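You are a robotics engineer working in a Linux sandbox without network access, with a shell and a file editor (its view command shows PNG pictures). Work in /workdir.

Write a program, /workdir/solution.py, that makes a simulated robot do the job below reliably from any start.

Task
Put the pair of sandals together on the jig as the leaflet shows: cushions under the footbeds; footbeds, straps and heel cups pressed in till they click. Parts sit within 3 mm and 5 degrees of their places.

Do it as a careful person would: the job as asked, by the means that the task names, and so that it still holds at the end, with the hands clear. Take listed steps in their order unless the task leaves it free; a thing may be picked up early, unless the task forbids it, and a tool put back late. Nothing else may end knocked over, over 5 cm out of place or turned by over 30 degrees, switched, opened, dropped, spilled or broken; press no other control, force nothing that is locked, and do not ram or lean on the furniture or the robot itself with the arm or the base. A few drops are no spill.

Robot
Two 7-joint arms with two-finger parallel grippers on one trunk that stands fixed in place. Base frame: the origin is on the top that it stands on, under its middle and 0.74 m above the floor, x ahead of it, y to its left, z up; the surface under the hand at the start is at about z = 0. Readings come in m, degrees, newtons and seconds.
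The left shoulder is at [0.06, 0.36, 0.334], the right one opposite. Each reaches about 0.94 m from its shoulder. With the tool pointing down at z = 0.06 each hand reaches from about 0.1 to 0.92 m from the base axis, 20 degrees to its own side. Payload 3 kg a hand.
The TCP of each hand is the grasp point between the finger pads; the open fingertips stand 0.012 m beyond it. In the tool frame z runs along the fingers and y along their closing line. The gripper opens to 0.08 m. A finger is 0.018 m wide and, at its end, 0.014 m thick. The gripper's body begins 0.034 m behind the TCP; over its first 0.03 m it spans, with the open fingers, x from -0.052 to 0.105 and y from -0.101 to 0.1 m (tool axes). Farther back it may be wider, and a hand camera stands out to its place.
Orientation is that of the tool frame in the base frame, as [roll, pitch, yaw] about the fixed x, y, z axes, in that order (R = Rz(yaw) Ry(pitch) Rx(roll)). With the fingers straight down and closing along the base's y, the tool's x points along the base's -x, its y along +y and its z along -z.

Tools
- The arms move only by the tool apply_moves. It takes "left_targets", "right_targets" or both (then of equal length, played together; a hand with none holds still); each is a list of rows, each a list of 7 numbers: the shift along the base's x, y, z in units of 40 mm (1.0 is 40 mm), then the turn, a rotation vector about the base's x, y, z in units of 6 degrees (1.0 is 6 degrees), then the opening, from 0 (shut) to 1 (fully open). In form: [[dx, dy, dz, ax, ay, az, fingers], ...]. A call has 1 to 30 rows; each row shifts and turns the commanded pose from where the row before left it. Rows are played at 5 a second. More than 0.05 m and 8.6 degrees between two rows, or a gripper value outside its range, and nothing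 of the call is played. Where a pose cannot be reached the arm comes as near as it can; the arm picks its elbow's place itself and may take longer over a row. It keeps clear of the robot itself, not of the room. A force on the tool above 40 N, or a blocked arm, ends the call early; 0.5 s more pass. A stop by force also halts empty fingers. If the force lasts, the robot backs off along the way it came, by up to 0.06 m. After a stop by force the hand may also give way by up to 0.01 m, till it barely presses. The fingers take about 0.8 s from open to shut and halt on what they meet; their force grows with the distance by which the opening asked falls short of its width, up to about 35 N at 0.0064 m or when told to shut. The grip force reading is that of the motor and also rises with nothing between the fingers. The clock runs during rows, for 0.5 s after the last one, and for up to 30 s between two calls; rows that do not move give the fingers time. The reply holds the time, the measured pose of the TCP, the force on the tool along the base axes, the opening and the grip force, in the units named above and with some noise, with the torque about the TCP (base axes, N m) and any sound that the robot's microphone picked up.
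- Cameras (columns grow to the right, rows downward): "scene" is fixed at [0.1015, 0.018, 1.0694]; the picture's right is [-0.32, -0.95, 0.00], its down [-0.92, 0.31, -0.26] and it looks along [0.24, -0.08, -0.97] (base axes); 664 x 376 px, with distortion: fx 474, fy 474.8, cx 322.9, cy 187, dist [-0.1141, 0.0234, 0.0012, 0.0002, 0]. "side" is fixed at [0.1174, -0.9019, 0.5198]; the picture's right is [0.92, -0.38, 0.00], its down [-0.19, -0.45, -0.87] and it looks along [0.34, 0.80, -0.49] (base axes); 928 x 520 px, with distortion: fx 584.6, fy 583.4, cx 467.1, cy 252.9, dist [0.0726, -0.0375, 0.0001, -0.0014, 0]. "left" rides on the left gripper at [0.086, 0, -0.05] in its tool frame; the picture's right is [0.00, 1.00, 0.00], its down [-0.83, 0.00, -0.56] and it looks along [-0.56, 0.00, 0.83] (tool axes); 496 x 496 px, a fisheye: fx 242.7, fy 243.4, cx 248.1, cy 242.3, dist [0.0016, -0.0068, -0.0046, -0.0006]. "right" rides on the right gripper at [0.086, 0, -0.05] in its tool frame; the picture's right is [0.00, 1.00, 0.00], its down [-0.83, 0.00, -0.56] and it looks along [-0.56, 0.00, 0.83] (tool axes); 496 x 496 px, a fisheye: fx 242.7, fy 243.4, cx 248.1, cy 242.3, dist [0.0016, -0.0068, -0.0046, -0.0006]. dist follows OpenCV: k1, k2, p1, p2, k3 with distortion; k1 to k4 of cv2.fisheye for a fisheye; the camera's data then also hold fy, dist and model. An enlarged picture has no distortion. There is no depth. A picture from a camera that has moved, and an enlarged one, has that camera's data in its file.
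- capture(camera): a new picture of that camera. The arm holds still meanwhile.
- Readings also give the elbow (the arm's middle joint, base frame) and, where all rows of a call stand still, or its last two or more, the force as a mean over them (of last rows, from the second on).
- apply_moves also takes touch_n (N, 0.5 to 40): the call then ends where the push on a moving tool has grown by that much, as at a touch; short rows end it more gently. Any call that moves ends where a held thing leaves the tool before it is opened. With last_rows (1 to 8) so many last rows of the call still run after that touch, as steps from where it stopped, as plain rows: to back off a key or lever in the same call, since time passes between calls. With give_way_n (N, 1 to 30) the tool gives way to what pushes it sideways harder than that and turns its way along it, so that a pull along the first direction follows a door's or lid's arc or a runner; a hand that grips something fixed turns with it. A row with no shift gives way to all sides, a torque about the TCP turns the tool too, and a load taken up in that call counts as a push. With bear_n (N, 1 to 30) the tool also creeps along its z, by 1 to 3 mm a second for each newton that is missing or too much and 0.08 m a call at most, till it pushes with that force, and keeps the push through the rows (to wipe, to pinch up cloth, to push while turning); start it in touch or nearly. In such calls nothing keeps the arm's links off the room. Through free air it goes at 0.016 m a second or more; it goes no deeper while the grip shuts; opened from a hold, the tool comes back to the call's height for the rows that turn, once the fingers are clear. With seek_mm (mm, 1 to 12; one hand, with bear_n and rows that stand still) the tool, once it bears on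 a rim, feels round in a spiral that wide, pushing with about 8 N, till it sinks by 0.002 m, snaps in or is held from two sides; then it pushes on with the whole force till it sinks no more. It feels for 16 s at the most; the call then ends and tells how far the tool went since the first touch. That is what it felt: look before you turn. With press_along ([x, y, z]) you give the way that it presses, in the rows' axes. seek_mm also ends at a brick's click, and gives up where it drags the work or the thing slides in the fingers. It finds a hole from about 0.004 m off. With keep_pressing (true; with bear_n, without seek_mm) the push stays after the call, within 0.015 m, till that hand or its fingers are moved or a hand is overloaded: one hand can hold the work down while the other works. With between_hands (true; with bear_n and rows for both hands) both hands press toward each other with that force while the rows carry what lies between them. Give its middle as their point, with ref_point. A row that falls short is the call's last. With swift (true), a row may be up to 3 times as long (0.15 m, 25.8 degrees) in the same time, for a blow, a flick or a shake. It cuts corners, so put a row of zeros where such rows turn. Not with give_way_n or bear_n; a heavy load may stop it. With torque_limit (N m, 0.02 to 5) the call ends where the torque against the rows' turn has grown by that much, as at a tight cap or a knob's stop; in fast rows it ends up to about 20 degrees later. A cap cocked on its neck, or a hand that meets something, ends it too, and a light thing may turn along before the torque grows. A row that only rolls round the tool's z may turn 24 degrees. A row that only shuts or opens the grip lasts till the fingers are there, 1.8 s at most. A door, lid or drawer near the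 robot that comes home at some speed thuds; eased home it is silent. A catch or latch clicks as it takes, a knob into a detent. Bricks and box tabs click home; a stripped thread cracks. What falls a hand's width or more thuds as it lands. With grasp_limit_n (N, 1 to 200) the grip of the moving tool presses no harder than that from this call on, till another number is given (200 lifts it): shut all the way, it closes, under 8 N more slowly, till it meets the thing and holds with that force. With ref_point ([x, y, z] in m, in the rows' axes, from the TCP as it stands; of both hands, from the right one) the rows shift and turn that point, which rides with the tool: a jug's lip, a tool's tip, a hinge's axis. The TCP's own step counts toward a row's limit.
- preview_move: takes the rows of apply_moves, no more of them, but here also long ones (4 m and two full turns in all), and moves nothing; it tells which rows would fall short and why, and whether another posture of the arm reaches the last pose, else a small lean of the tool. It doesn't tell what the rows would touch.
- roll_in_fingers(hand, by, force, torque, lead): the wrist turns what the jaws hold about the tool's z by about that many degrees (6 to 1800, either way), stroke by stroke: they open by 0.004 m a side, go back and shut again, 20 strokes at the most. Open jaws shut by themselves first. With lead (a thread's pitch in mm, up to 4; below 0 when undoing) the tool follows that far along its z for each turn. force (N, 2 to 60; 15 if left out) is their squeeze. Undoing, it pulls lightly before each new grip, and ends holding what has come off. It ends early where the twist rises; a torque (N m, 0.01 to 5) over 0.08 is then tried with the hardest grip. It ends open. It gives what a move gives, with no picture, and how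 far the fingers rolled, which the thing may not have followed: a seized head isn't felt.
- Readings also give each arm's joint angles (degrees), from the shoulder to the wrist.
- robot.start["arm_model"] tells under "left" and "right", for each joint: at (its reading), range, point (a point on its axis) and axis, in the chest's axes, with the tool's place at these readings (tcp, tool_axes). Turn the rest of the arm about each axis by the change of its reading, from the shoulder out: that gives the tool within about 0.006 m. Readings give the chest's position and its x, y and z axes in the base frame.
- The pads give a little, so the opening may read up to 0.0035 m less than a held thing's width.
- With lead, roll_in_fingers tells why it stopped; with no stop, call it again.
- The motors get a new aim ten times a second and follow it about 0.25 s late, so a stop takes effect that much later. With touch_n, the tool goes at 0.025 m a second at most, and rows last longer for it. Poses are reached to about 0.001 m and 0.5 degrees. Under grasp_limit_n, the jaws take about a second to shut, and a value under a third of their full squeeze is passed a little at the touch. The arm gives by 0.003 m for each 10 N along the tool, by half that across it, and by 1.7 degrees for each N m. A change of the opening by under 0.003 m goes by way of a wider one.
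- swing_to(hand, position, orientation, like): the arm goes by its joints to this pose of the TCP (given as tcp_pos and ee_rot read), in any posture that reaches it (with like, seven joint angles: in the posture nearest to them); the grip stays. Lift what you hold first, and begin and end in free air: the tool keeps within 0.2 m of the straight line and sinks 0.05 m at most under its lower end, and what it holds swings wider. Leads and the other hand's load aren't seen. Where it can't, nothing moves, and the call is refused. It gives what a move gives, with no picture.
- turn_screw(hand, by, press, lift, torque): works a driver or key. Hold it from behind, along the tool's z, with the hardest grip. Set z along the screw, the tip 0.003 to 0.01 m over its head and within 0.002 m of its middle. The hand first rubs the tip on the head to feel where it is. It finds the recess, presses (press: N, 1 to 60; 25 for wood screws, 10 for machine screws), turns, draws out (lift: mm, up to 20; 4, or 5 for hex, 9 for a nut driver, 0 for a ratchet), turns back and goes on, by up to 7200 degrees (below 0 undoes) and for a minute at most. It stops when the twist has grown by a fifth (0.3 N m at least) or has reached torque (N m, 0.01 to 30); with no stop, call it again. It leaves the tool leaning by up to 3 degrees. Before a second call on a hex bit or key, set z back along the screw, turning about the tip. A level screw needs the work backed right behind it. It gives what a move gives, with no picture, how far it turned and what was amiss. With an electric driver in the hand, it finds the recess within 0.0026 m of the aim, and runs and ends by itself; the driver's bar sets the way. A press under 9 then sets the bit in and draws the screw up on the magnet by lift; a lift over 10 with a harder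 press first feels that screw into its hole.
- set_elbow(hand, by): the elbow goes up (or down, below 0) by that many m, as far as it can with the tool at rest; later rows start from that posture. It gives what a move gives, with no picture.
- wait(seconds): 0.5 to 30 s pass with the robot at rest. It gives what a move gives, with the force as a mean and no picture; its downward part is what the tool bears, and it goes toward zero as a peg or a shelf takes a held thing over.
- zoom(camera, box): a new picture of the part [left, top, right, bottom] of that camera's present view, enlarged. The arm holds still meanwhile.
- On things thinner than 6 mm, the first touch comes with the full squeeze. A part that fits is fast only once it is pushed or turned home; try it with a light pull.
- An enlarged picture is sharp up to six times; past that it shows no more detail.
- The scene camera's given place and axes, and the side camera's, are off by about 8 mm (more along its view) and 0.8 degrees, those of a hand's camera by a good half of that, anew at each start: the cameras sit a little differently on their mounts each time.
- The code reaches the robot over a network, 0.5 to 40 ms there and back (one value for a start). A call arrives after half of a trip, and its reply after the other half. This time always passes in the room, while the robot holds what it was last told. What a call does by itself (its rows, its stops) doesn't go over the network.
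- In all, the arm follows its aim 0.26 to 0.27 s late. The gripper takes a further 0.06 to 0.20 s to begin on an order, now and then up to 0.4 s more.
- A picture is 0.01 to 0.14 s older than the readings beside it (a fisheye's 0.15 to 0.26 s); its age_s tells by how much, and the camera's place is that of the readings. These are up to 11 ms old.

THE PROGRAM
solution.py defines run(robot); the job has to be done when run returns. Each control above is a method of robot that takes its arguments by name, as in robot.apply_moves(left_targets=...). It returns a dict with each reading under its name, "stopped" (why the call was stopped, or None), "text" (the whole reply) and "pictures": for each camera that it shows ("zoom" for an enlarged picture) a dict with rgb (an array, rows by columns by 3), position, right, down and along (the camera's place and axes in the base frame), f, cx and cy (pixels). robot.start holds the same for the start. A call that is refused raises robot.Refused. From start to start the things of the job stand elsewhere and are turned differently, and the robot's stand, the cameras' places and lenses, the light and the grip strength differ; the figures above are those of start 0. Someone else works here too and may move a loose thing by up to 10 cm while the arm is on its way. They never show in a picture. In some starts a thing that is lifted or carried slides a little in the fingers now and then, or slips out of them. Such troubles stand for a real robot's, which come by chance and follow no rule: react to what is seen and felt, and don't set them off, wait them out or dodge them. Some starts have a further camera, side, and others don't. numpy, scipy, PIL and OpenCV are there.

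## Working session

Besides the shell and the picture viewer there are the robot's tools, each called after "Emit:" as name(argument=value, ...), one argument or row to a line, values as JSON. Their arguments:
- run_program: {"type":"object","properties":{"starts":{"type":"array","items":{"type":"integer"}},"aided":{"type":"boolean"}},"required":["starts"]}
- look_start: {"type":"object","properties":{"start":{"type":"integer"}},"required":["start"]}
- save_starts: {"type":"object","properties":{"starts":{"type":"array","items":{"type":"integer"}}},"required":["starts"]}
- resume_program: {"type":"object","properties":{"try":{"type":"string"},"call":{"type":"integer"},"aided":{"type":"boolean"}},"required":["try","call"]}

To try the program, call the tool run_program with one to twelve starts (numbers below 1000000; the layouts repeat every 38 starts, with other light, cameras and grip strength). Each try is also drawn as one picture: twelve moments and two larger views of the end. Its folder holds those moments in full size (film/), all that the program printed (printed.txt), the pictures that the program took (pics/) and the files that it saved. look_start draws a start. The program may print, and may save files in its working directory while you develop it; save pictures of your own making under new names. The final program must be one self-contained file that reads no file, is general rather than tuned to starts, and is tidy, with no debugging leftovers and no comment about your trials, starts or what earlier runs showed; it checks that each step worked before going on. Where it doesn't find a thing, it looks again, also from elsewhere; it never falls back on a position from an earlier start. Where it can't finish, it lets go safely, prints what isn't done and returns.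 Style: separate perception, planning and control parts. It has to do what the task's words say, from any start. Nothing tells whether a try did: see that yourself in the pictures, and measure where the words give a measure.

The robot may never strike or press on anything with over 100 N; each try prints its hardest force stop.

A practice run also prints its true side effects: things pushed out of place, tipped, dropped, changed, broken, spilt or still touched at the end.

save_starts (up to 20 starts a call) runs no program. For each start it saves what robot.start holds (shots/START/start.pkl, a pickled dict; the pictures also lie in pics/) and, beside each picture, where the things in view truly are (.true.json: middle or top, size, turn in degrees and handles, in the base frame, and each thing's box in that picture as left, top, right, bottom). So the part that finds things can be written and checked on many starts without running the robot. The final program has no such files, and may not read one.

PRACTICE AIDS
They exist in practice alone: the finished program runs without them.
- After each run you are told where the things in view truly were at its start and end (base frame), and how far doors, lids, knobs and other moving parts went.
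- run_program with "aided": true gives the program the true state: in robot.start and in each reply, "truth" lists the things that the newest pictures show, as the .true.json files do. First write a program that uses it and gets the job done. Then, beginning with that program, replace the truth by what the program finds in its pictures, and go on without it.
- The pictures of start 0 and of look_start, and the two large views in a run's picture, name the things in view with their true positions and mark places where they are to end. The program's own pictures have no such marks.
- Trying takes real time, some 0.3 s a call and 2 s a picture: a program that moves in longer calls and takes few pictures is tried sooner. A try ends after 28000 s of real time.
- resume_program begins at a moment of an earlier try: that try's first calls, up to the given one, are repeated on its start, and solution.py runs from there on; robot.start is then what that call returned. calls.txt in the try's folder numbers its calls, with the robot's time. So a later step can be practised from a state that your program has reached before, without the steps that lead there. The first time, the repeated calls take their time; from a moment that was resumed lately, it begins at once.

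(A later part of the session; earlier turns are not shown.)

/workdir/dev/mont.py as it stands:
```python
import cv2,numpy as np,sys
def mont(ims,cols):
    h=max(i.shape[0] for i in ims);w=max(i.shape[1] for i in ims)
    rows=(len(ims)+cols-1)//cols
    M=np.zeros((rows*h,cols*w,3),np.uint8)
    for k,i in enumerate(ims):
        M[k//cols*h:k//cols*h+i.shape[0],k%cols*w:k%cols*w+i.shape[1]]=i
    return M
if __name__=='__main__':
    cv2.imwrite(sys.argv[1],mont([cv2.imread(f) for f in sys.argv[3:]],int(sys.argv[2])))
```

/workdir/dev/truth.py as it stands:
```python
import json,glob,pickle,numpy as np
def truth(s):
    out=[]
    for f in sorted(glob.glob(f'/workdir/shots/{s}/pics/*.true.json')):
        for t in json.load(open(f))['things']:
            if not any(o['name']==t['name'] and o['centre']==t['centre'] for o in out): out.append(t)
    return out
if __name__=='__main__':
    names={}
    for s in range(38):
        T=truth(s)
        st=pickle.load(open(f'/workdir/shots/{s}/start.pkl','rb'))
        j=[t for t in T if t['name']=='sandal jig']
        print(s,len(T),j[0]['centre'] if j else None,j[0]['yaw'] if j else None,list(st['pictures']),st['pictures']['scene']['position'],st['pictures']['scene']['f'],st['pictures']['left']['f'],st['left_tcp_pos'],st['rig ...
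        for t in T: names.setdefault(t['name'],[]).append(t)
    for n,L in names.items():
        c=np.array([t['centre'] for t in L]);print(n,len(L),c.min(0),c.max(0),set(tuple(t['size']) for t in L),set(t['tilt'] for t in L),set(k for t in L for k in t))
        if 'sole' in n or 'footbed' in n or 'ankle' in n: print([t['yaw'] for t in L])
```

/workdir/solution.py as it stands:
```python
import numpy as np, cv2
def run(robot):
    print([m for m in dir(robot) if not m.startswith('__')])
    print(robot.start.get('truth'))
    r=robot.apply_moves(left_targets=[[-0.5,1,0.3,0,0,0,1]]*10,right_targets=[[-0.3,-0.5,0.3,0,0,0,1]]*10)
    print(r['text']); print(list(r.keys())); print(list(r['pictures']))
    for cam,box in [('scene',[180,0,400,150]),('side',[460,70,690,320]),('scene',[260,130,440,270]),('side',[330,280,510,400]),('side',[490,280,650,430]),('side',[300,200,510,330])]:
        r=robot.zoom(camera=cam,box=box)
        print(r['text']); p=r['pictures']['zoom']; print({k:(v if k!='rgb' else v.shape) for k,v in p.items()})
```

Emit:
run_program(
  starts=[0],
  aided=true,
)

```text
start 0: the program ran to its end; ended at 4 s after 7 calls; force stops 0; side effects: none; picture: runs/003_start0/film.png
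truly, at the start (base frame, m): sandal jig middle [0.335, -0.09, 0.016], turned -90.0 degrees; left sandal sole middle [0.351, 0.092, 0.014], turned -1.0 degrees; heel cushion middle [0.515, 0.325, 0.005], turned -83.0 degrees; ball cushion middle [0.605, 0.22, 0.005], turned -118.0 degrees; right sandal sole middle [0.325, -0.268, 0.014], turned 0.0 degrees; heel cushion middle [0.161, -0.178, 0.005], turned 100.0 degrees; ball cushion middle [0.262, -0.463, 0.005], turned 172.0 degrees; left footbed middle [0.334, 0.223, 0.004], turned 5.0 degrees; toe strap middle [0.19, 0.181, 0.022], turned -132.0 degrees; instep strap middle [0.508, 0.158, 0.028], turned 178.0 degrees; ankle strap middle [0.499, -0.057, 0.032], turned 4.0 degrees; heel cup middle [0.448, 0.303, 0.026], turned 69.0 degrees; right footbed middle [0.267, -0.384, 0.004], turned 6.0 degrees; toe strap middle [0.44, -0.452, 0.022], turned 104.0 degrees; instep strap middle [0.541, -0.412, 0.028], turned -115.0 degrees; ankle strap middle [0.497, -0.129, 0.032], turned -19.0 degrees
truly, at the end (base frame, m): sandal jig middle [0.335, -0.09, 0.016], turned -90.0 degrees; left sandal sole middle [0.351, 0.092, 0.014], turned -1.0 degrees; heel cushion middle [0.515, 0.325, 0.005], turned -83.0 degrees; ball cushion middle [0.605, 0.22, 0.005], turned -118.0 degrees; right sandal sole middle [0.325, -0.268, 0.014], turned 0.0 degrees; heel cushion middle [0.161, -0.178, 0.005], turned 100.0 degrees; ball cushion middle [0.262, -0.463, 0.005], turned 172.0 degrees; left footbed middle [0.334, 0.223, 0.004], turned 5.0 degrees; toe strap middle [0.19, 0.181, 0.022], turned -132.0 degrees; instep strap middle [0.508, 0.158, 0.028], turned 178.0 degrees; ankle strap middle [0.499, -0.057, 0.032], turned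 4.0 degrees; heel cup middle [0.448, 0.303, 0.026], turned 69.0 degrees; right footbed middle [0.267, -0.384, 0.004], turned 6.0 degrees; toe strap middle [0.44, -0.452, 0.022], turned 104.0 degrees; instep strap middle [0.541, -0.412, 0.028], turned -115.0 degrees; ankle strap middle [0.497, -0.129, 0.032], turned -19.0 degrees
f: [250.0, -200.0]
right joints allow a turn about the tool's z of: [210.0, -250.0]
chest position: [-0.0001, 0.0001, 0.3342]
chest axes: [[1.0, 0.0, 0.0], [0.0, 1.0, 0.0], [0.0, 0.0, 1.0]]
['stopped', 'text', 'time', 'left_tcp_pos', 'left_ee_rot', 'left_wrist_force', 'left_wrist_torque', 'left_opening', 'left_grasp_force', 'left_joint angles', 'left_elbow', 'right_tcp_pos', 'right_ee_rot', 'right_wrist_force', 'right_wrist_torque', 'right_opening', 'right_grasp_force', 'right_joint angles', 'right_elbow', "left joints allow a turn about the tool's z of", "right joints allow a turn about the tool's z of", 'chest position', 'chest axes', 'truth', 'pictures']
[]
2.42 times; it has an f, cx and cy of its own
{'position': array([0.1015, 0.018 , 1.0694]), 'right': array([-0.3223, -0.9466,  0.    ]), 'down': array([-0.9151,  0.3115, -0.256 ]), 'along': array([ 0.2424, -0.0825, -0.9667]), 'f': 1148.6, 'cx': 414.8, 'cy': 466.3, 'age_s': 0.029, 'rgb': (377, 664, 3)}
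2.08 times; it has an f, cx and cy of its own
{'position': array([ 0.1174, -0.9019,  0.5198]), 'right': array([ 0.923 , -0.3849,  0.    ]), 'down': array([-0.1885, -0.452 , -0.8719]), 'along': array([ 0.3356,  0.8047, -0.4898]), 'f': 1215.8, 'cx': 241.5, 'cy': 378.6, 'age_s': 0.035, 'rgb': (518, 928, 3)}
2.67 times; it has an f, cx and cy of its own
{'position': array([0.1015, 0.018 , 1.0694]), 'right': array([-0.3223, -0.9466,  0.    ]), 'down': array([-0.9151,  0.3115, -0.256 ]), 'along': array([ 0.2424, -0.0825, -0.9667]), 'f': 1265.5, 'cx': 258.5, 'cy': 153.2, 'age_s': 0.055, 'rgb': (377, 664, 3)}
4.33 times; it has an f, cx and cy of its own
{'position': array([ 0.1174, -0.9019,  0.5198]), 'right': array([ 0.923 , -0.3849,  0.    ]), 'down': array([-0.1885, -0.452 , -0.8719]), 'along': array([ 0.3356,  0.8047, -0.4898]), 'f': 2532.9, 'cx': 666.5, 'cy': -117.3, 'age_s': 0.038, 'rgb': (518, 928, 3)}
3.47 times; it has an f, cx and cy of its own
{'position': array([ 0.1174, -0.9019,  0.5198]), 'right': array([ 0.923 , -0.3849,  0.    ]), 'down': array([-0.1885, -0.452 , -0.8719]), 'along': array([ 0.3356,  0.8047, -0.4898]), 'f': 2028.6, 'cx': 108.7, 'cy': -93.7, 'age_s': 0.055, 'rgb': (518, 928, 3)}
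3.98 times; it has an f, cx and cy of its own
{'position': array([ 0.1174, -0.9019,  0.5198]), 'right': array([ 0.923 , -0.3849,  0.    ]), 'down': array([-0.1885, -0.452 , -0.8719]), 'along': array([ 0.3356,  0.8047, -0.4898]), 'f': 2329.3, 'cx': 709.1, 'cy': 210.9, 'age_s': 0.029, 'rgb': (518, 928, 3)}
```

```bash
cd /workdir; ls -R runs/003_start0; cat runs/003_start0/printed.txt | cut -c1-700; cat runs/003_start0/calls.txt
```

```text
runs/003_start0:
calls.txt
film
film.png
pics
printed.txt
solution.py

runs/003_start0/film:
00_0s.png
01_0s.png
02_0s.png
03_0s.png
04_0s.png
05_0s.png
06_4s.png
07_4s.png
08_4s.png
09_4s.png
10_4s.png
11_4s.png

runs/003_start0/pics:
000_left.json
000_left.png
000_right.json
000_right.png
000_scene.json
000_scene.png
000_side.json
000_side.png
002_zoom.json
002_zoom.png
003_zoom.json
003_zoom.png
004_zoom.json
004_zoom.png
005_zoom.json
005_zoom.png
006_zoom.json
006_zoom.png
007_zoom.json
007_zoom.png
['Refused', '_answer', '_n', 'start']
[{'name': 'sandal jig', 'centre': [0.335, -0.09, 0.016], 'size': [0.22, 0.236, 0.032], 'yaw': -90.0, 'tilt': 0, 'foot_top_z': [0.0, 0.032]}, {'name': 'left sandal sole', 'centre': [0.351, 0.092, 0.014], 'size': [0.194, 0.08, 0.028], 'yaw': -1.0, 'tilt': 0, 'foot_top_z': [0.0, 0.028]}, {'name': 'heel cushion', 'centre': [0.515, 0.325, 0.005], 'size': [0.028, 0.028, 0.009], 'yaw': -83.0, 'tilt': 0, 'foot_top_z': [0.0, 0.009]}, {'name': 'ball cushion', 'centre': [0.605, 0.22, 0.005], 'size': [0.036, 0.036, 0.009], 'yaw': -118.0, 'tilt': 0, 'foot_top_z': [0.0, 0.009]}, {'name': 'right sandal sole', 'centre': [0.325, -0.268, 0.014], 'size': [0.194, 0.08, 0.028], 'yaw': 0.0, 'tilt': 0, 'foot_top_z
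time: 3.4
left_tcp_pos: [0.4229, 0.507, 0.4499]
left_ee_rot: [-180.0, 0.0, -180.0]
left_wrist_force: [-0.6, 0.5, 0.0]
left_wrist_torque: [0.01, 0.02, 0.01]
left_opening: 0.0799
left_grasp_force: 0.0
left_joint angles: [0.8, -32.3, -17.9, 131.1, -9.6, 80.1, -12.8]
left_elbow: [-0.0425, 0.3847, 0.6443]
right_tcp_pos: [0.3893, -0.5387, 0.4673]
right_ee_rot: [180.0, 0.0, -180.0]
right_wrist_force: [0.2, 0.7, 0.0]
right_wrist_torque: [-0.03, -0.01, 0.01]
right_opening: 0.0801
right_grasp_force: 0.0
right_joint angles: [-8.0, -34.9, -15.4, 130.8, -8.8, 83.2, -19.7]
right_elbow: [-0.0555, -0.3662, 0.6405]
left joints allow a turn about the tool's z of: [250.0, -200.0]
right joints allow a turn about the tool's z of: [210.0, -250.0]
chest position: [-0.0001, 0.0001, 0.3342]
chest axes: [[1.0, 0.0, 0.0], [0.0, 1.0, 0.0], [0.0, 0.0, 1.0]]
['stopped', 'text', 'time', 'left_tcp_pos', 'left_ee_rot', 'left_wrist_force', 'left_wrist_torque', 'left_opening', 'left_grasp_force', 'left_joint angles', 'left_elbow', 'right_tcp_pos', 'right_ee_rot', 'right_wrist_force', 'right_wrist_torque', 'right_opening', 'right_grasp_force', 'right_joint angles', 'right_elbow', "left joints allow a turn about the tool's z of", "right joints allow a turn about the tool's z of", 'chest position', 'chest axes', 'truth', 'pictures']
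[]
2.42 times; it has an f, cx and cy of its own
{'position': array([0.1015, 0.018 , 1.0694]), 'right': array([-0.3223, -0.9466,  0.    ]), 'down': array([-0.9151,  0.3115, -0.256 ]), 'along': array([ 0.2424, -0.0825, -0.9667]), 'f': 1148.6, 'cx': 414.8, 'cy': 466.3, 'age_s': 0.029, 'rgb': (377, 664, 3)}
2.08 times; it has an f, cx and cy of its own
{'position': array([ 0.1174, -0.9019,  0.5198]), 'right': array([ 0.923 , -0.3849,  0.    ]), 'down': array([-0.1885, -0.452 , -0.8719]), 'along': array([ 0.3356,  0.8047, -0.4898]), 'f': 1215.8, 'cx': 241.5, 'cy': 378.6, 'age_s': 0.035, 'rgb': (518, 928, 3)}
2.67 times; it has an f, cx and cy of its own
{'position': array([0.1015, 0.018 , 1.0694]), 'right': array([-0.3223, -0.9466,  0.    ]), 'down': array([-0.9151,  0.3115, -0.256 ]), 'along': array([ 0.2424, -0.0825, -0.9667]), 'f': 1265.5, 'cx': 258.5, 'cy': 153.2, 'age_s': 0.055, 'rgb': (377, 664, 3)}
4.33 times; it has an f, cx and cy of its own
{'position': array([ 0.1174, -0.9019,  0.5198]), 'right': array([ 0.923 , -0.3849,  0.    ]), 'down': array([-0.1885, -0.452 , -0.8719]), 'along': array([ 0.3356,  0.8047, -0.4898]), 'f': 2532.9, 'cx': 666.5, 'cy': -117.3, 'age_s': 0.038, 'rgb': (518, 928, 3)}
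3.47 times; it has an f, cx and cy of its own
{'position': array([ 0.1174, -0.9019,  0.5198]), 'right': array([ 0.923 , -0.3849,  0.    ]), 'down': array([-0.1885, -0.452 , -0.8719]), 'along': array([ 0.3356,  0.8047, -0.4898]), 'f': 2028.6, 'cx': 108.7, 'cy': -93.7, 'age_s': 0.055, 'rgb': (518, 928, 3)}
3.98 times; it has an f, cx and cy of its own
{'position': array([ 0.1174, -0.9019,  0.5198]), 'right': array([ 0.923 , -0.3849,  0.    ]), 'down': array([-0.1885, -0.452 , -0.8719]), 'along': array([ 0.3356,  0.8047, -0.4898]), 'f': 2329.3, 'cx': 709.1, 'cy': 210.9, 'age_s': 0.029, 'rgb': (518, 928, 3)}
1 3.4 s apply_moves
2 3.4 s zoom
3 3.4 s zoom
4 3.5 s zoom
5 3.5 s zoom
6 3.5 s zoom
7 3.6 s zoom
```

View /workdir/runs/003_start0/film.png

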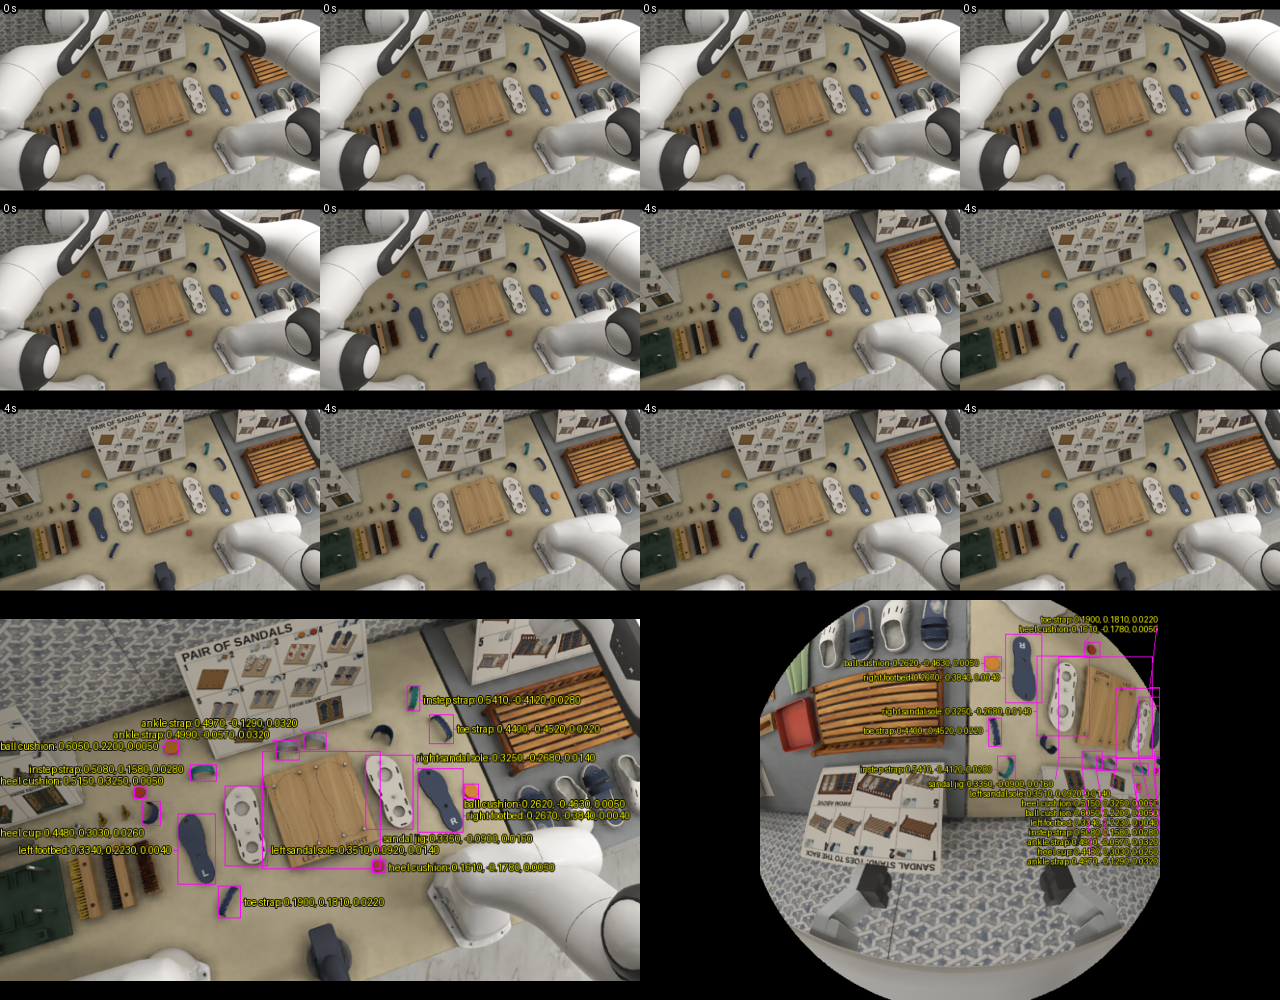

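View /workdir/runs/003_start0/pics/002_zoom.png

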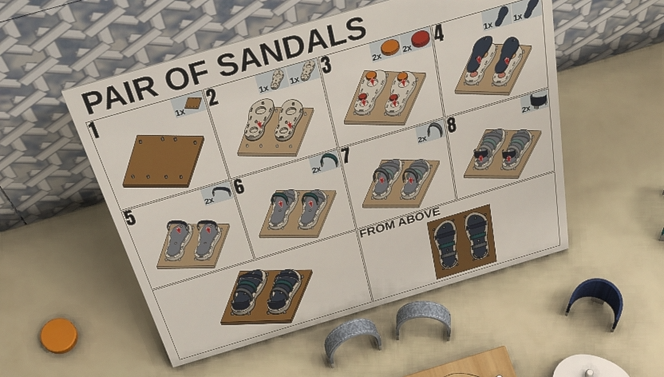

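```bash
cd /workdir; python3 dev/mont.py pics/m1.png 2 runs/003_start0/pics/00{3,5,6,7}_zoom.png
```

```text
(no output)
```

View /workdir/pics/m1.png

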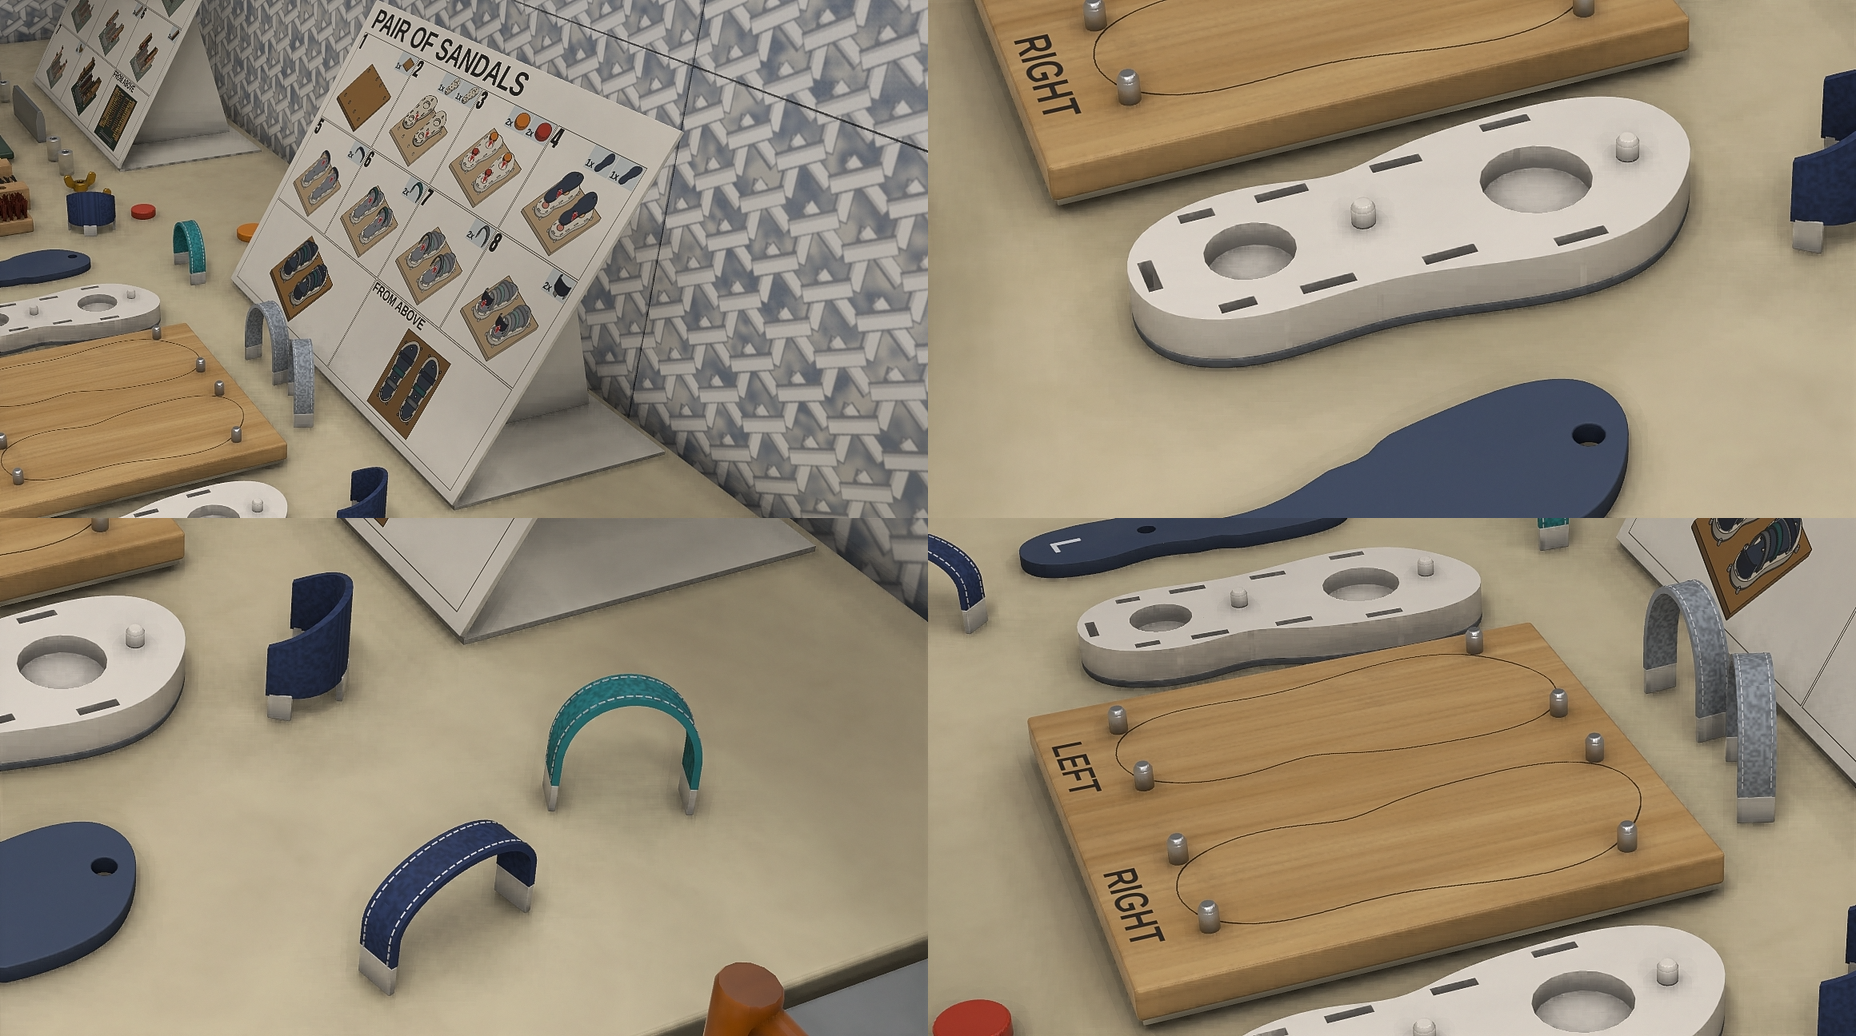

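```bash
cd /workdir; cat > dev/plotlay.py <<'E'
import sys; sys.path.insert(0,'dev')
from truth import truth; from mont import mont
import cv2,numpy as np
ims=[]
col={'jig':(60,130,190),'sole':(150,150,150),'heel cushion':(0,0,255),'ball':(0,140,255),'footbed':(120,60,30),'toe':(255,0,0),'instep':(150,150,0),'ankle':(80,80,80),'cup':(200,0,200)}
for s in range(38):
    im=np.full((220,380,3),255,np.uint8)
    P=lambda x,y:(int((0.55-y)*250),int((0.78-x)*250))
    for y in(0.36,-0.36): cv2.circle(im,P(0.06,y),20,(0,0,0),1)
    cv2.circle(im,P(0,0),4,(0,0,0),1)
    for t in truth(s):
        c=[v for k,v in col.items() if k in t['name']][0]
        a=np.radians(t['yaw']);R=np.array([[np.cos(a),-np.sin(a)],[np.sin(a),np.cos(a)]])
        pts=[P(*(np.array(t['centre'][:2])+R@(np.array(t['size'][:2])*k/2))) for k in([1,1],[1,-1],[-1,-1],[-1,1])]
        cv2.polylines(im,[np.array(pts)],True,c,3 if t['tilt'] else 1)
        if t['tilt']: print(s,t)
    cv2.putText(im,str(s),(3,15),0,0.6,(0,0,0),2);cv2.rectangle(im,(0,0),(379,219),(0,0,0),1)
    ims.append(im)
cv2.imwrite('pics/m1.png',mont(ims,5))
E
python3 dev/plotlay.py
```

```text
27 {'name': 'instep strap', 'centre': [0.124, -0.235, 0.008], 'size': [0.016, 0.056, 0.055], 'yaw': 64.0, 'tilt': 90, 'foot_top_z': [0.0, 0.016]}
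```

View /workdir/pics/m1.png

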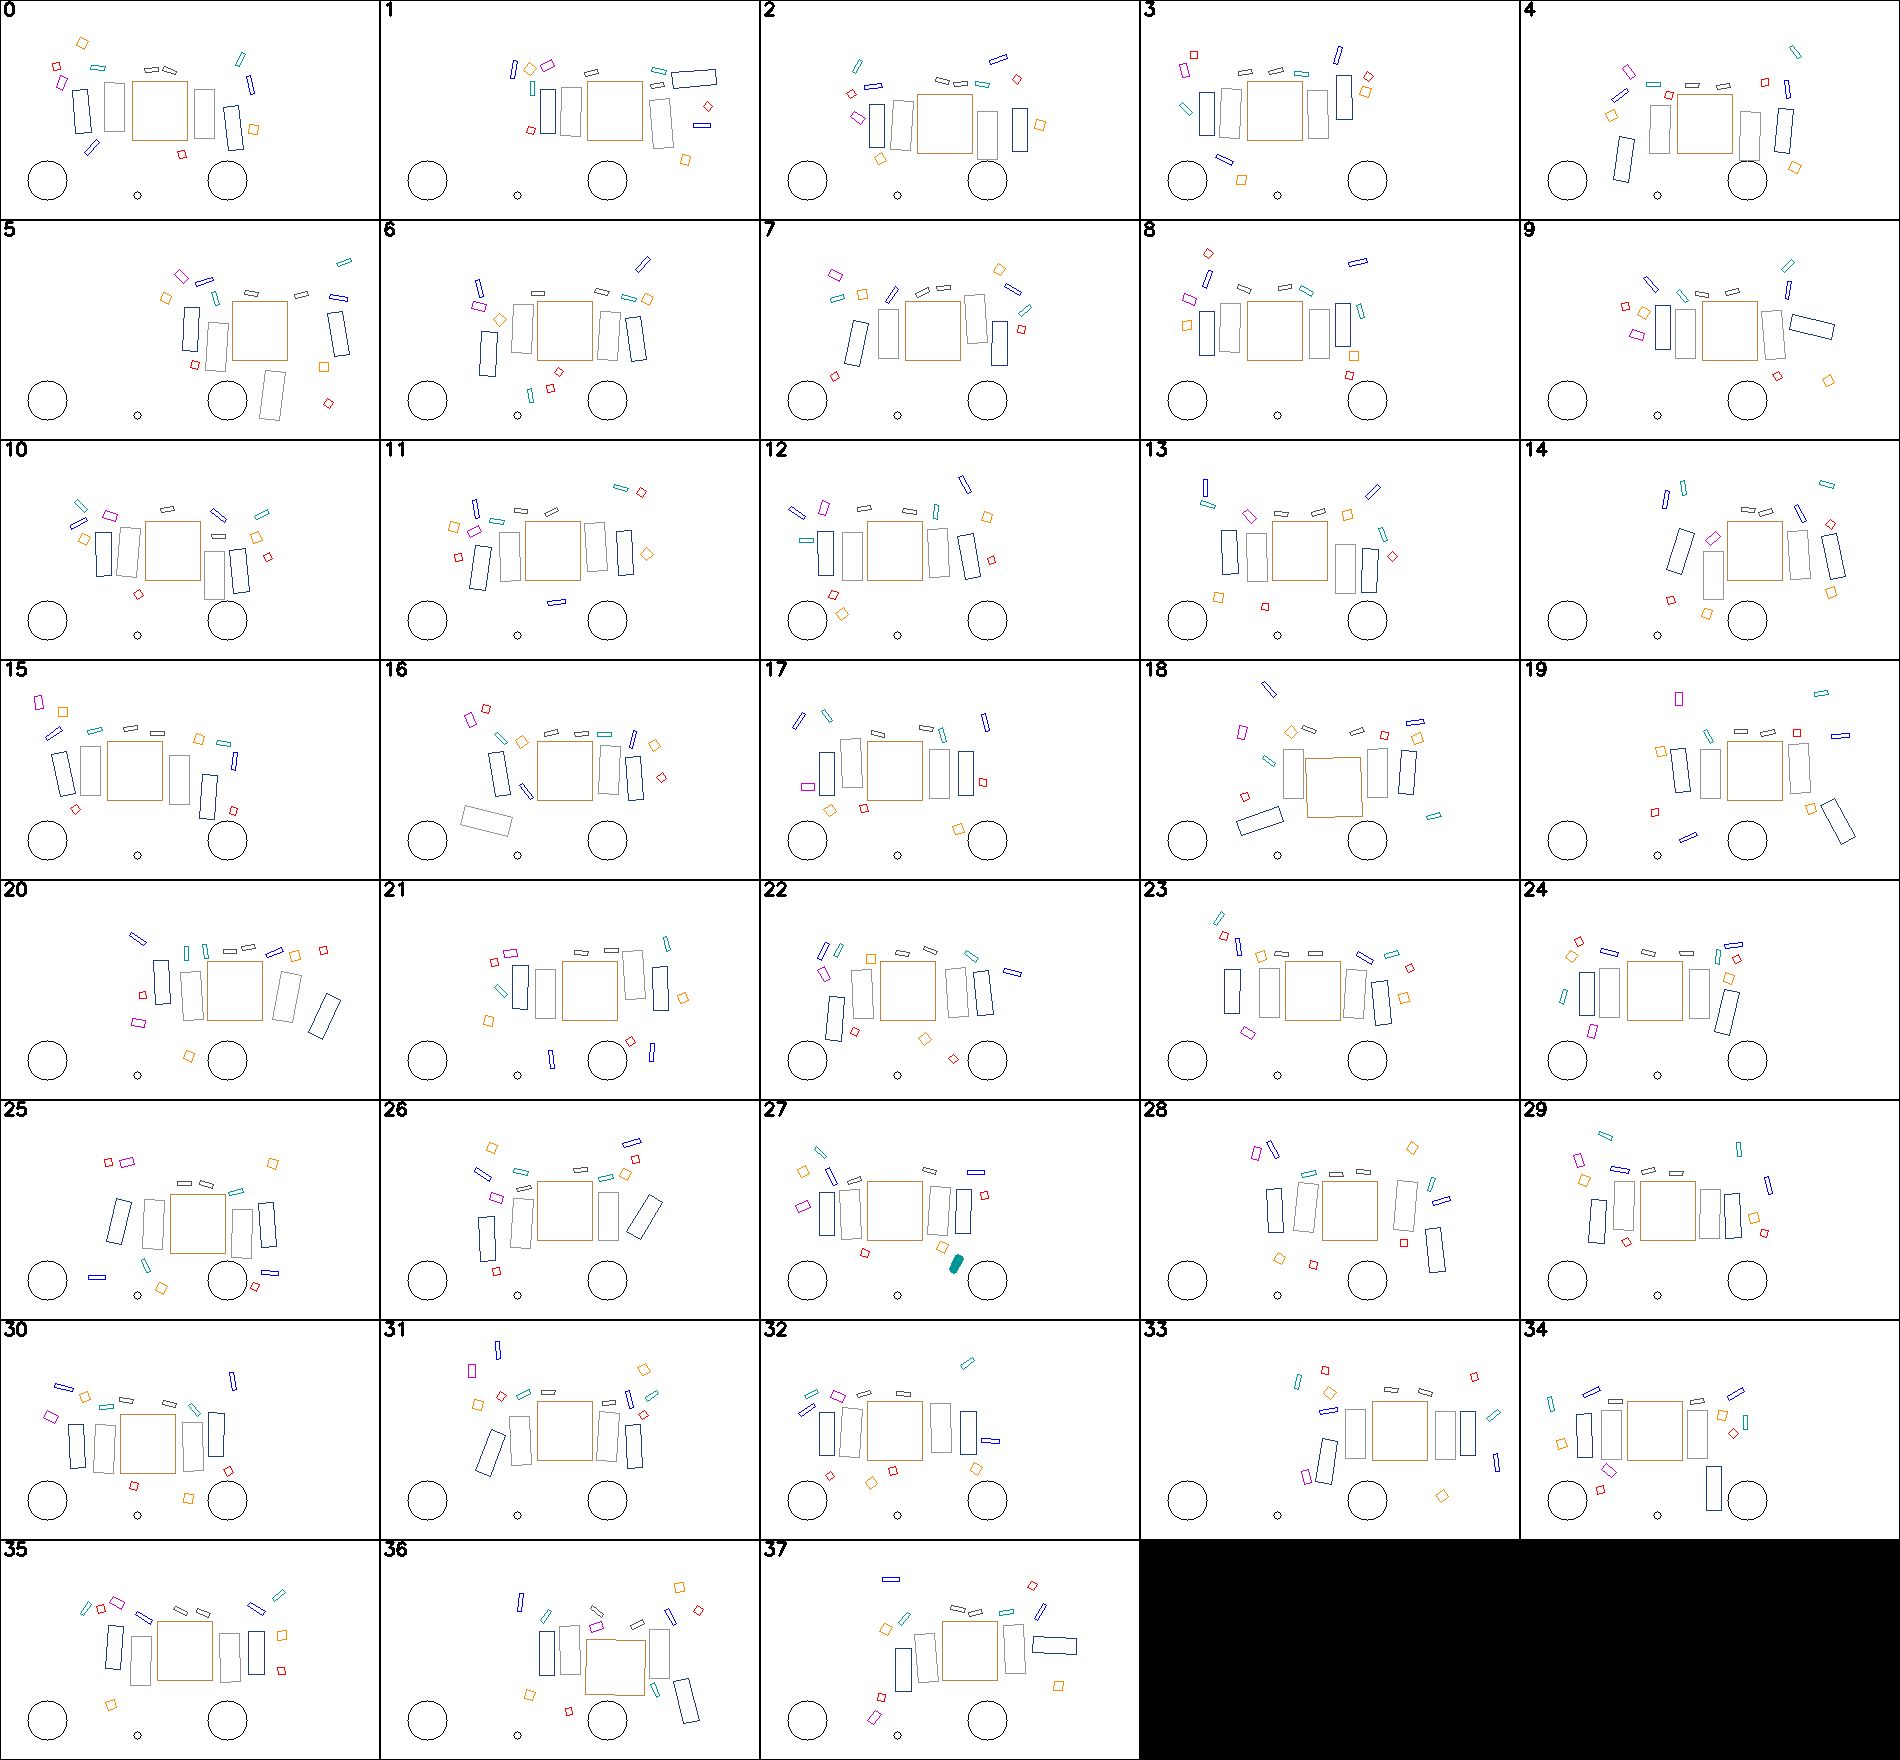

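```bash
cd /workdir; cat > dev/lib0.py <<'E'
import numpy as np, cv2, time, os, pickle
from scipy.spatial.transform import Rotation as Rot
def Rz(a): return Rot.from_euler('z',a,degrees=True).as_matrix()
def Ry(a): return Rot.from_euler('y',a,degrees=True).as_matrix()
def Rx(a): return Rot.from_euler('x',a,degrees=True).as_matrix()
DOWN=np.diag([-1.,1,-1])
class B:
    def __init__(s,robot):
        s.r=robot; s.last=robot.start; s.op={'left':1,'right':1}; s.log=[]
    def pose(s,h):
        return np.array(s.last[h+'_tcp_pos']),Rot.from_euler('xyz',s.last[h+'_ee_rot'],degrees=True).as_matrix()
    def show(s,h,tag=''):
        l=s.last; print(tag,l['time'],l[h+'_tcp_pos'],l[h+'_ee_rot'],l[h+'_wrist_force'],l[h+'_wrist_torque'],l[h+'_opening'],l[h+'_grasp_force'],l['stopped'])
    def rows(s,h,rows,**k):
        s.last=s.r.apply_moves(**{h+'_targets':[list(map(float,r)) for r in rows]},**k); return s.last
    def move(s,h,p,R,step=0.04,hold=0,**k):
        p0,R0=s.pose(h); d=np.array(p)-p0; w=Rot.from_matrix(R@R0.T).as_rotvec(degrees=True)
        n=int(max(1,np.ceil(np.linalg.norm(d)/step),np.ceil(np.linalg.norm(w)/8)))
        rows=[[*(d/n/0.04),*(w/n/6),s.op[h]]]*n+[[0]*6+[s.op[h]]]*hold
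        while rows: s.rows(h,rows[:30],**k); rows=rows[30:]
        return s.last
    def cap(s,c):
        r=s.r.capture(camera=c); return r['pictures'][c]
    def zoom(s,c,box):
        r=s.r.zoom(camera=c,box=[int(b) for b in box]); return r['pictures']['zoom']
E
cat dev/lib0.py > solution.py; cat >> solution.py <<'E'
def run(robot):
    print(os.getcwd(), os.listdir('.'))
    b=B(robot); h='right'
    b.move('left',[0.4,0.45,0.35],DOWN)
    b.move(h,[0.36,-0.268,0.15],DOWN); b.show(h,'moved')
    print(b.last['text'])
    for i in range(3): b.rows(h,[[0]*6+[1]]); b.show(h,'zero')
    b.last=robot.wait(seconds=1); b.show(h,'wait'); print(b.last['text'])
    b.move(h,[0.36,-0.268,0.15],DOWN); b.show(h,'again')
    b.move(h,[0.36,-0.268,0.15],DOWN); b.show(h,'again')
    for i in range(4): b.rows(h,[[0.0003/0.04,0,0,0,0,0,1]]); b.show(h,'+0.3x')
    for i in range(4): b.rows(h,[[0,0.0003/0.04,0,0,0,0,1]]); b.show(h,'+0.3y')
    for i in range(4): b.rows(h,[[0,0,-0.005/0.04,0,0,0,1]]); b.show(h,'-5z')
    for i in range(3): b.rows(h,[[0,0,0,0,0,0.3/6,1]]); b.show(h,'0.3yaw')
    b.move(h,[0.36,-0.268,0.12],DOWN,hold=3); b.show(h,'hold3')
    t=time.time(); r=robot.capture(camera=h); print(time.time()-t,r['text'],list(r)); 
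    for box in ([148,100,348,300],[0,0,496,496],[200,200,283,283],[50,50,150,150],[148,300,348,400],[240,240,260,260]):
        t=time.time(); r=robot.zoom(camera=h,box=box); p=r['pictures']['zoom']; print(box,time.time()-t,r['text'],list(r),{k:(v if k!='rgb' else v.shape) for k,v in p.items()})
    r=robot.preview_move(right_targets=[[0,20,0,0,0,0,1],[0,0,0,0,0,50,1]]); print(r['text'],list(r))
    b.move(h,[0.40,-0.09,0.30],Rz(180)@DOWN@Ry(0),hold=3); b.show(h,'leaflet');print(b.last['text'])
    b.cap(h)
    b.move(h,[0.48,-0.09,0.30],DOWN,hold=3); b.show(h,'leaflet')
    b.cap(h)
    for box in ([100,100,250,250],[250,100,400,250],[100,250,250,400],[250,250,400,400]): b.zoom(h,box)
E
```

```text
(no output)
```

Emit:
run_program(
  starts=[0],
)

```text
start 0: the program ran to its end; ended at 35 s after 40 calls; force stops 0; side effects: none; picture: runs/004_start0/film.png
truly, at the start (base frame, m): sandal jig middle [0.335, -0.09, 0.016], turned -90.0 degrees; left sandal sole middle [0.351, 0.092, 0.014], turned -1.0 degrees; heel cushion middle [0.515, 0.325, 0.005], turned -83.0 degrees; ball cushion middle [0.605, 0.22, 0.005], turned -118.0 degrees; right sandal sole middle [0.325, -0.268, 0.014], turned 0.0 degrees; heel cushion middle [0.161, -0.178, 0.005], turned 100.0 degrees; ball cushion middle [0.262, -0.463, 0.005], turned 172.0 degrees; left footbed middle [0.334, 0.223, 0.004], turned 5.0 degrees; toe strap middle [0.19, 0.181, 0.022], turned -132.0 degrees; instep strap middle [0.508, 0.158, 0.028], turned 178.0 degrees; ankle strap middle [0.499, -0.057, 0.032], turned 4.0 degrees; heel cup middle [0.448, 0.303, 0.026], turned 69.0 degrees; right footbed middle [0.267, -0.384, 0.004], turned 6.0 degrees; toe strap middle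 [0.44, -0.452, 0.022], turned 104.0 degrees; instep strap middle [0.541, -0.412, 0.028], turned -115.0 degrees; ankle strap middle [0.497, -0.129, 0.032], turned -19.0 degrees
truly, at the end (base frame, m): sandal jig middle [0.335, -0.09, 0.016], turned -90.0 degrees; left sandal sole middle [0.351, 0.092, 0.014], turned -1.0 degrees; heel cushion middle [0.515, 0.325, 0.005], turned -83.0 degrees; ball cushion middle [0.605, 0.22, 0.005], turned -118.0 degrees; right sandal sole middle [0.325, -0.268, 0.014], turned 0.0 degrees; heel cushion middle [0.161, -0.178, 0.005], turned 100.0 degrees; ball cushion middle [0.262, -0.463, 0.005], turned 172.0 degrees; left footbed middle [0.334, 0.223, 0.004], turned 5.0 degrees; toe strap middle [0.19, 0.181, 0.022], turned -132.0 degrees; instep strap middle [0.508, 0.158, 0.028], turned 178.0 degrees; ankle strap middle [0.499, -0.057, 0.032], turned 4.0 degrees; heel cup middle [0.448, 0.303, 0.026], turned 69.0 degrees; right footbed middle [0.267, -0.384, 0.004], turned 6.0 degrees; toe strap middle [0.44, -0.452, 0.022], turned 104.0 degrees; instep strap middle [0.541, -0.412, 0.028], turned -115.0 degrees; ankle strap middle [0.497, -0.129, 0.032], turned -19.0 degrees
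it has an f, cx and cy of its own', 'pictures'] {'position': array([ 0.2729, -0.2677,  0.1711]), 'right': array([ 1.e-04,  1.e+00, -6.e-04]), 'down': array([8.262e-01, 3.000e-04, 5.634e-01]), 'along': array([ 5.634e-01, -6.000e-04, -8.262e-01]), 'f': 288.2, 'cx': 617.9, 'cy': 617.9, 'age_s': 0.242, 'rgb': (496, 496, 3)}
[148, 300, 348, 400] 0.60587477684021 1.96 times; it has an f, cx and cy of its own ['stopped', 'text', '1.96 times; it has an f, cx and cy of its own', 'pictures'] {'position': array([ 0.2729, -0.2677,  0.1711]), 'right': array([ 1.e-04,  1.e+00, -6.e-04]), 'down': array([8.262e-01, 3.000e-04, 5.634e-01]), 'along': array([ 5.634e-01, -6.000e-04, -8.262e-01]), 'f': 476.8, 'cx': 248.2, 'cy': -4.8, 'age_s': 0.239, 'rgb': (496, 496, 3)}
[240, 240, 260, 260] 0.6432223320007324 7.62 times; it has an f, cx and cy of its own ['stopped', 'text', '7.62 times; it has an f, cx and cy of its own', 'pictures'] {'position': array([ 0.2729, -0.2677,  0.1711]), 'right': array([ 1.e-04,  1.e+00, -6.e-04]), 'down': array([8.262e-01, 3.000e-04, 5.634e-01]), 'along': array([ 5.634e-01, -6.000e-04, -8.262e-01]), 'f': 1850.3, 'cx': 233.3, 'cy': 188.7, 'age_s': 0.246, 'rgb': (496, 496, 3)}
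right hand would fall short: row 1, 2 (row 1: the arm would meet the other arm; short by 0.212 m and 0.0 degrees; no clear posture reaches the last pose from here) ['stopped', 'text', 'right hand would fall short', 'pictures']
leaflet 29.4 [0.4008, -0.0904, 0.2985] [179.8, 0.0, -0.5] [0.1, -0.7, -0.5] [0.0, 0.01, 0.01] 0.0801 0.0 None
time: 29.4
left_tcp_pos: [0.4003, 0.4485, 0.3484]
left_ee_rot: [-180.0, 0.0, -180.0]
left_wrist_force: [0.6, -0.2, -0.4]
left_mean force: [-0.07, 0.19, -0.23]
left_wrist_torque: [0.01, 0.0, -0.02]
left_opening: 0.0799
left_grasp_force: 0.1
left_joint angles: [1.7, -37.5, -14.5, 150.3, -9.6, 66.6, -6.1]
left_elbow: [-0.0673, 0.3828, 0.6362]
right_tcp_pos: [0.4008, -0.0904, 0.2985]
right_ee_rot: [179.8, 0.0, -0.5]
right_wrist_force: [0.1, -0.7, -0.5]
right_mean force: [0.19, 0.16, 0.05]
right_wrist_torque: [0.0, 0.01, 0.01]
right_opening: 0.0801
right_grasp_force: 0.0
right_joint angles: [46.5, -17.3, -7.9, 142.4, -3.0, 54.9, -138.9]
right_elbow: [0.0572, -0.3772, 0.6606]
right joints allow a turn about the tool's z of: [270.0, -70.0]
chest position: [-0.0001, 0.0001, 0.3342]
chest axes: [[1.0, 0.0, 0.0], [0.0, 1.0, 0.0], [0.0, 0.0, 1.0]]
leaflet 35.2 [0.4807, -0.091, 0.3011] [-179.8, 0.0, -179.6] [-0.1, 0.2, 0.3] [0.01, 0.01, 0.02] 0.0801 0.1 None
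```

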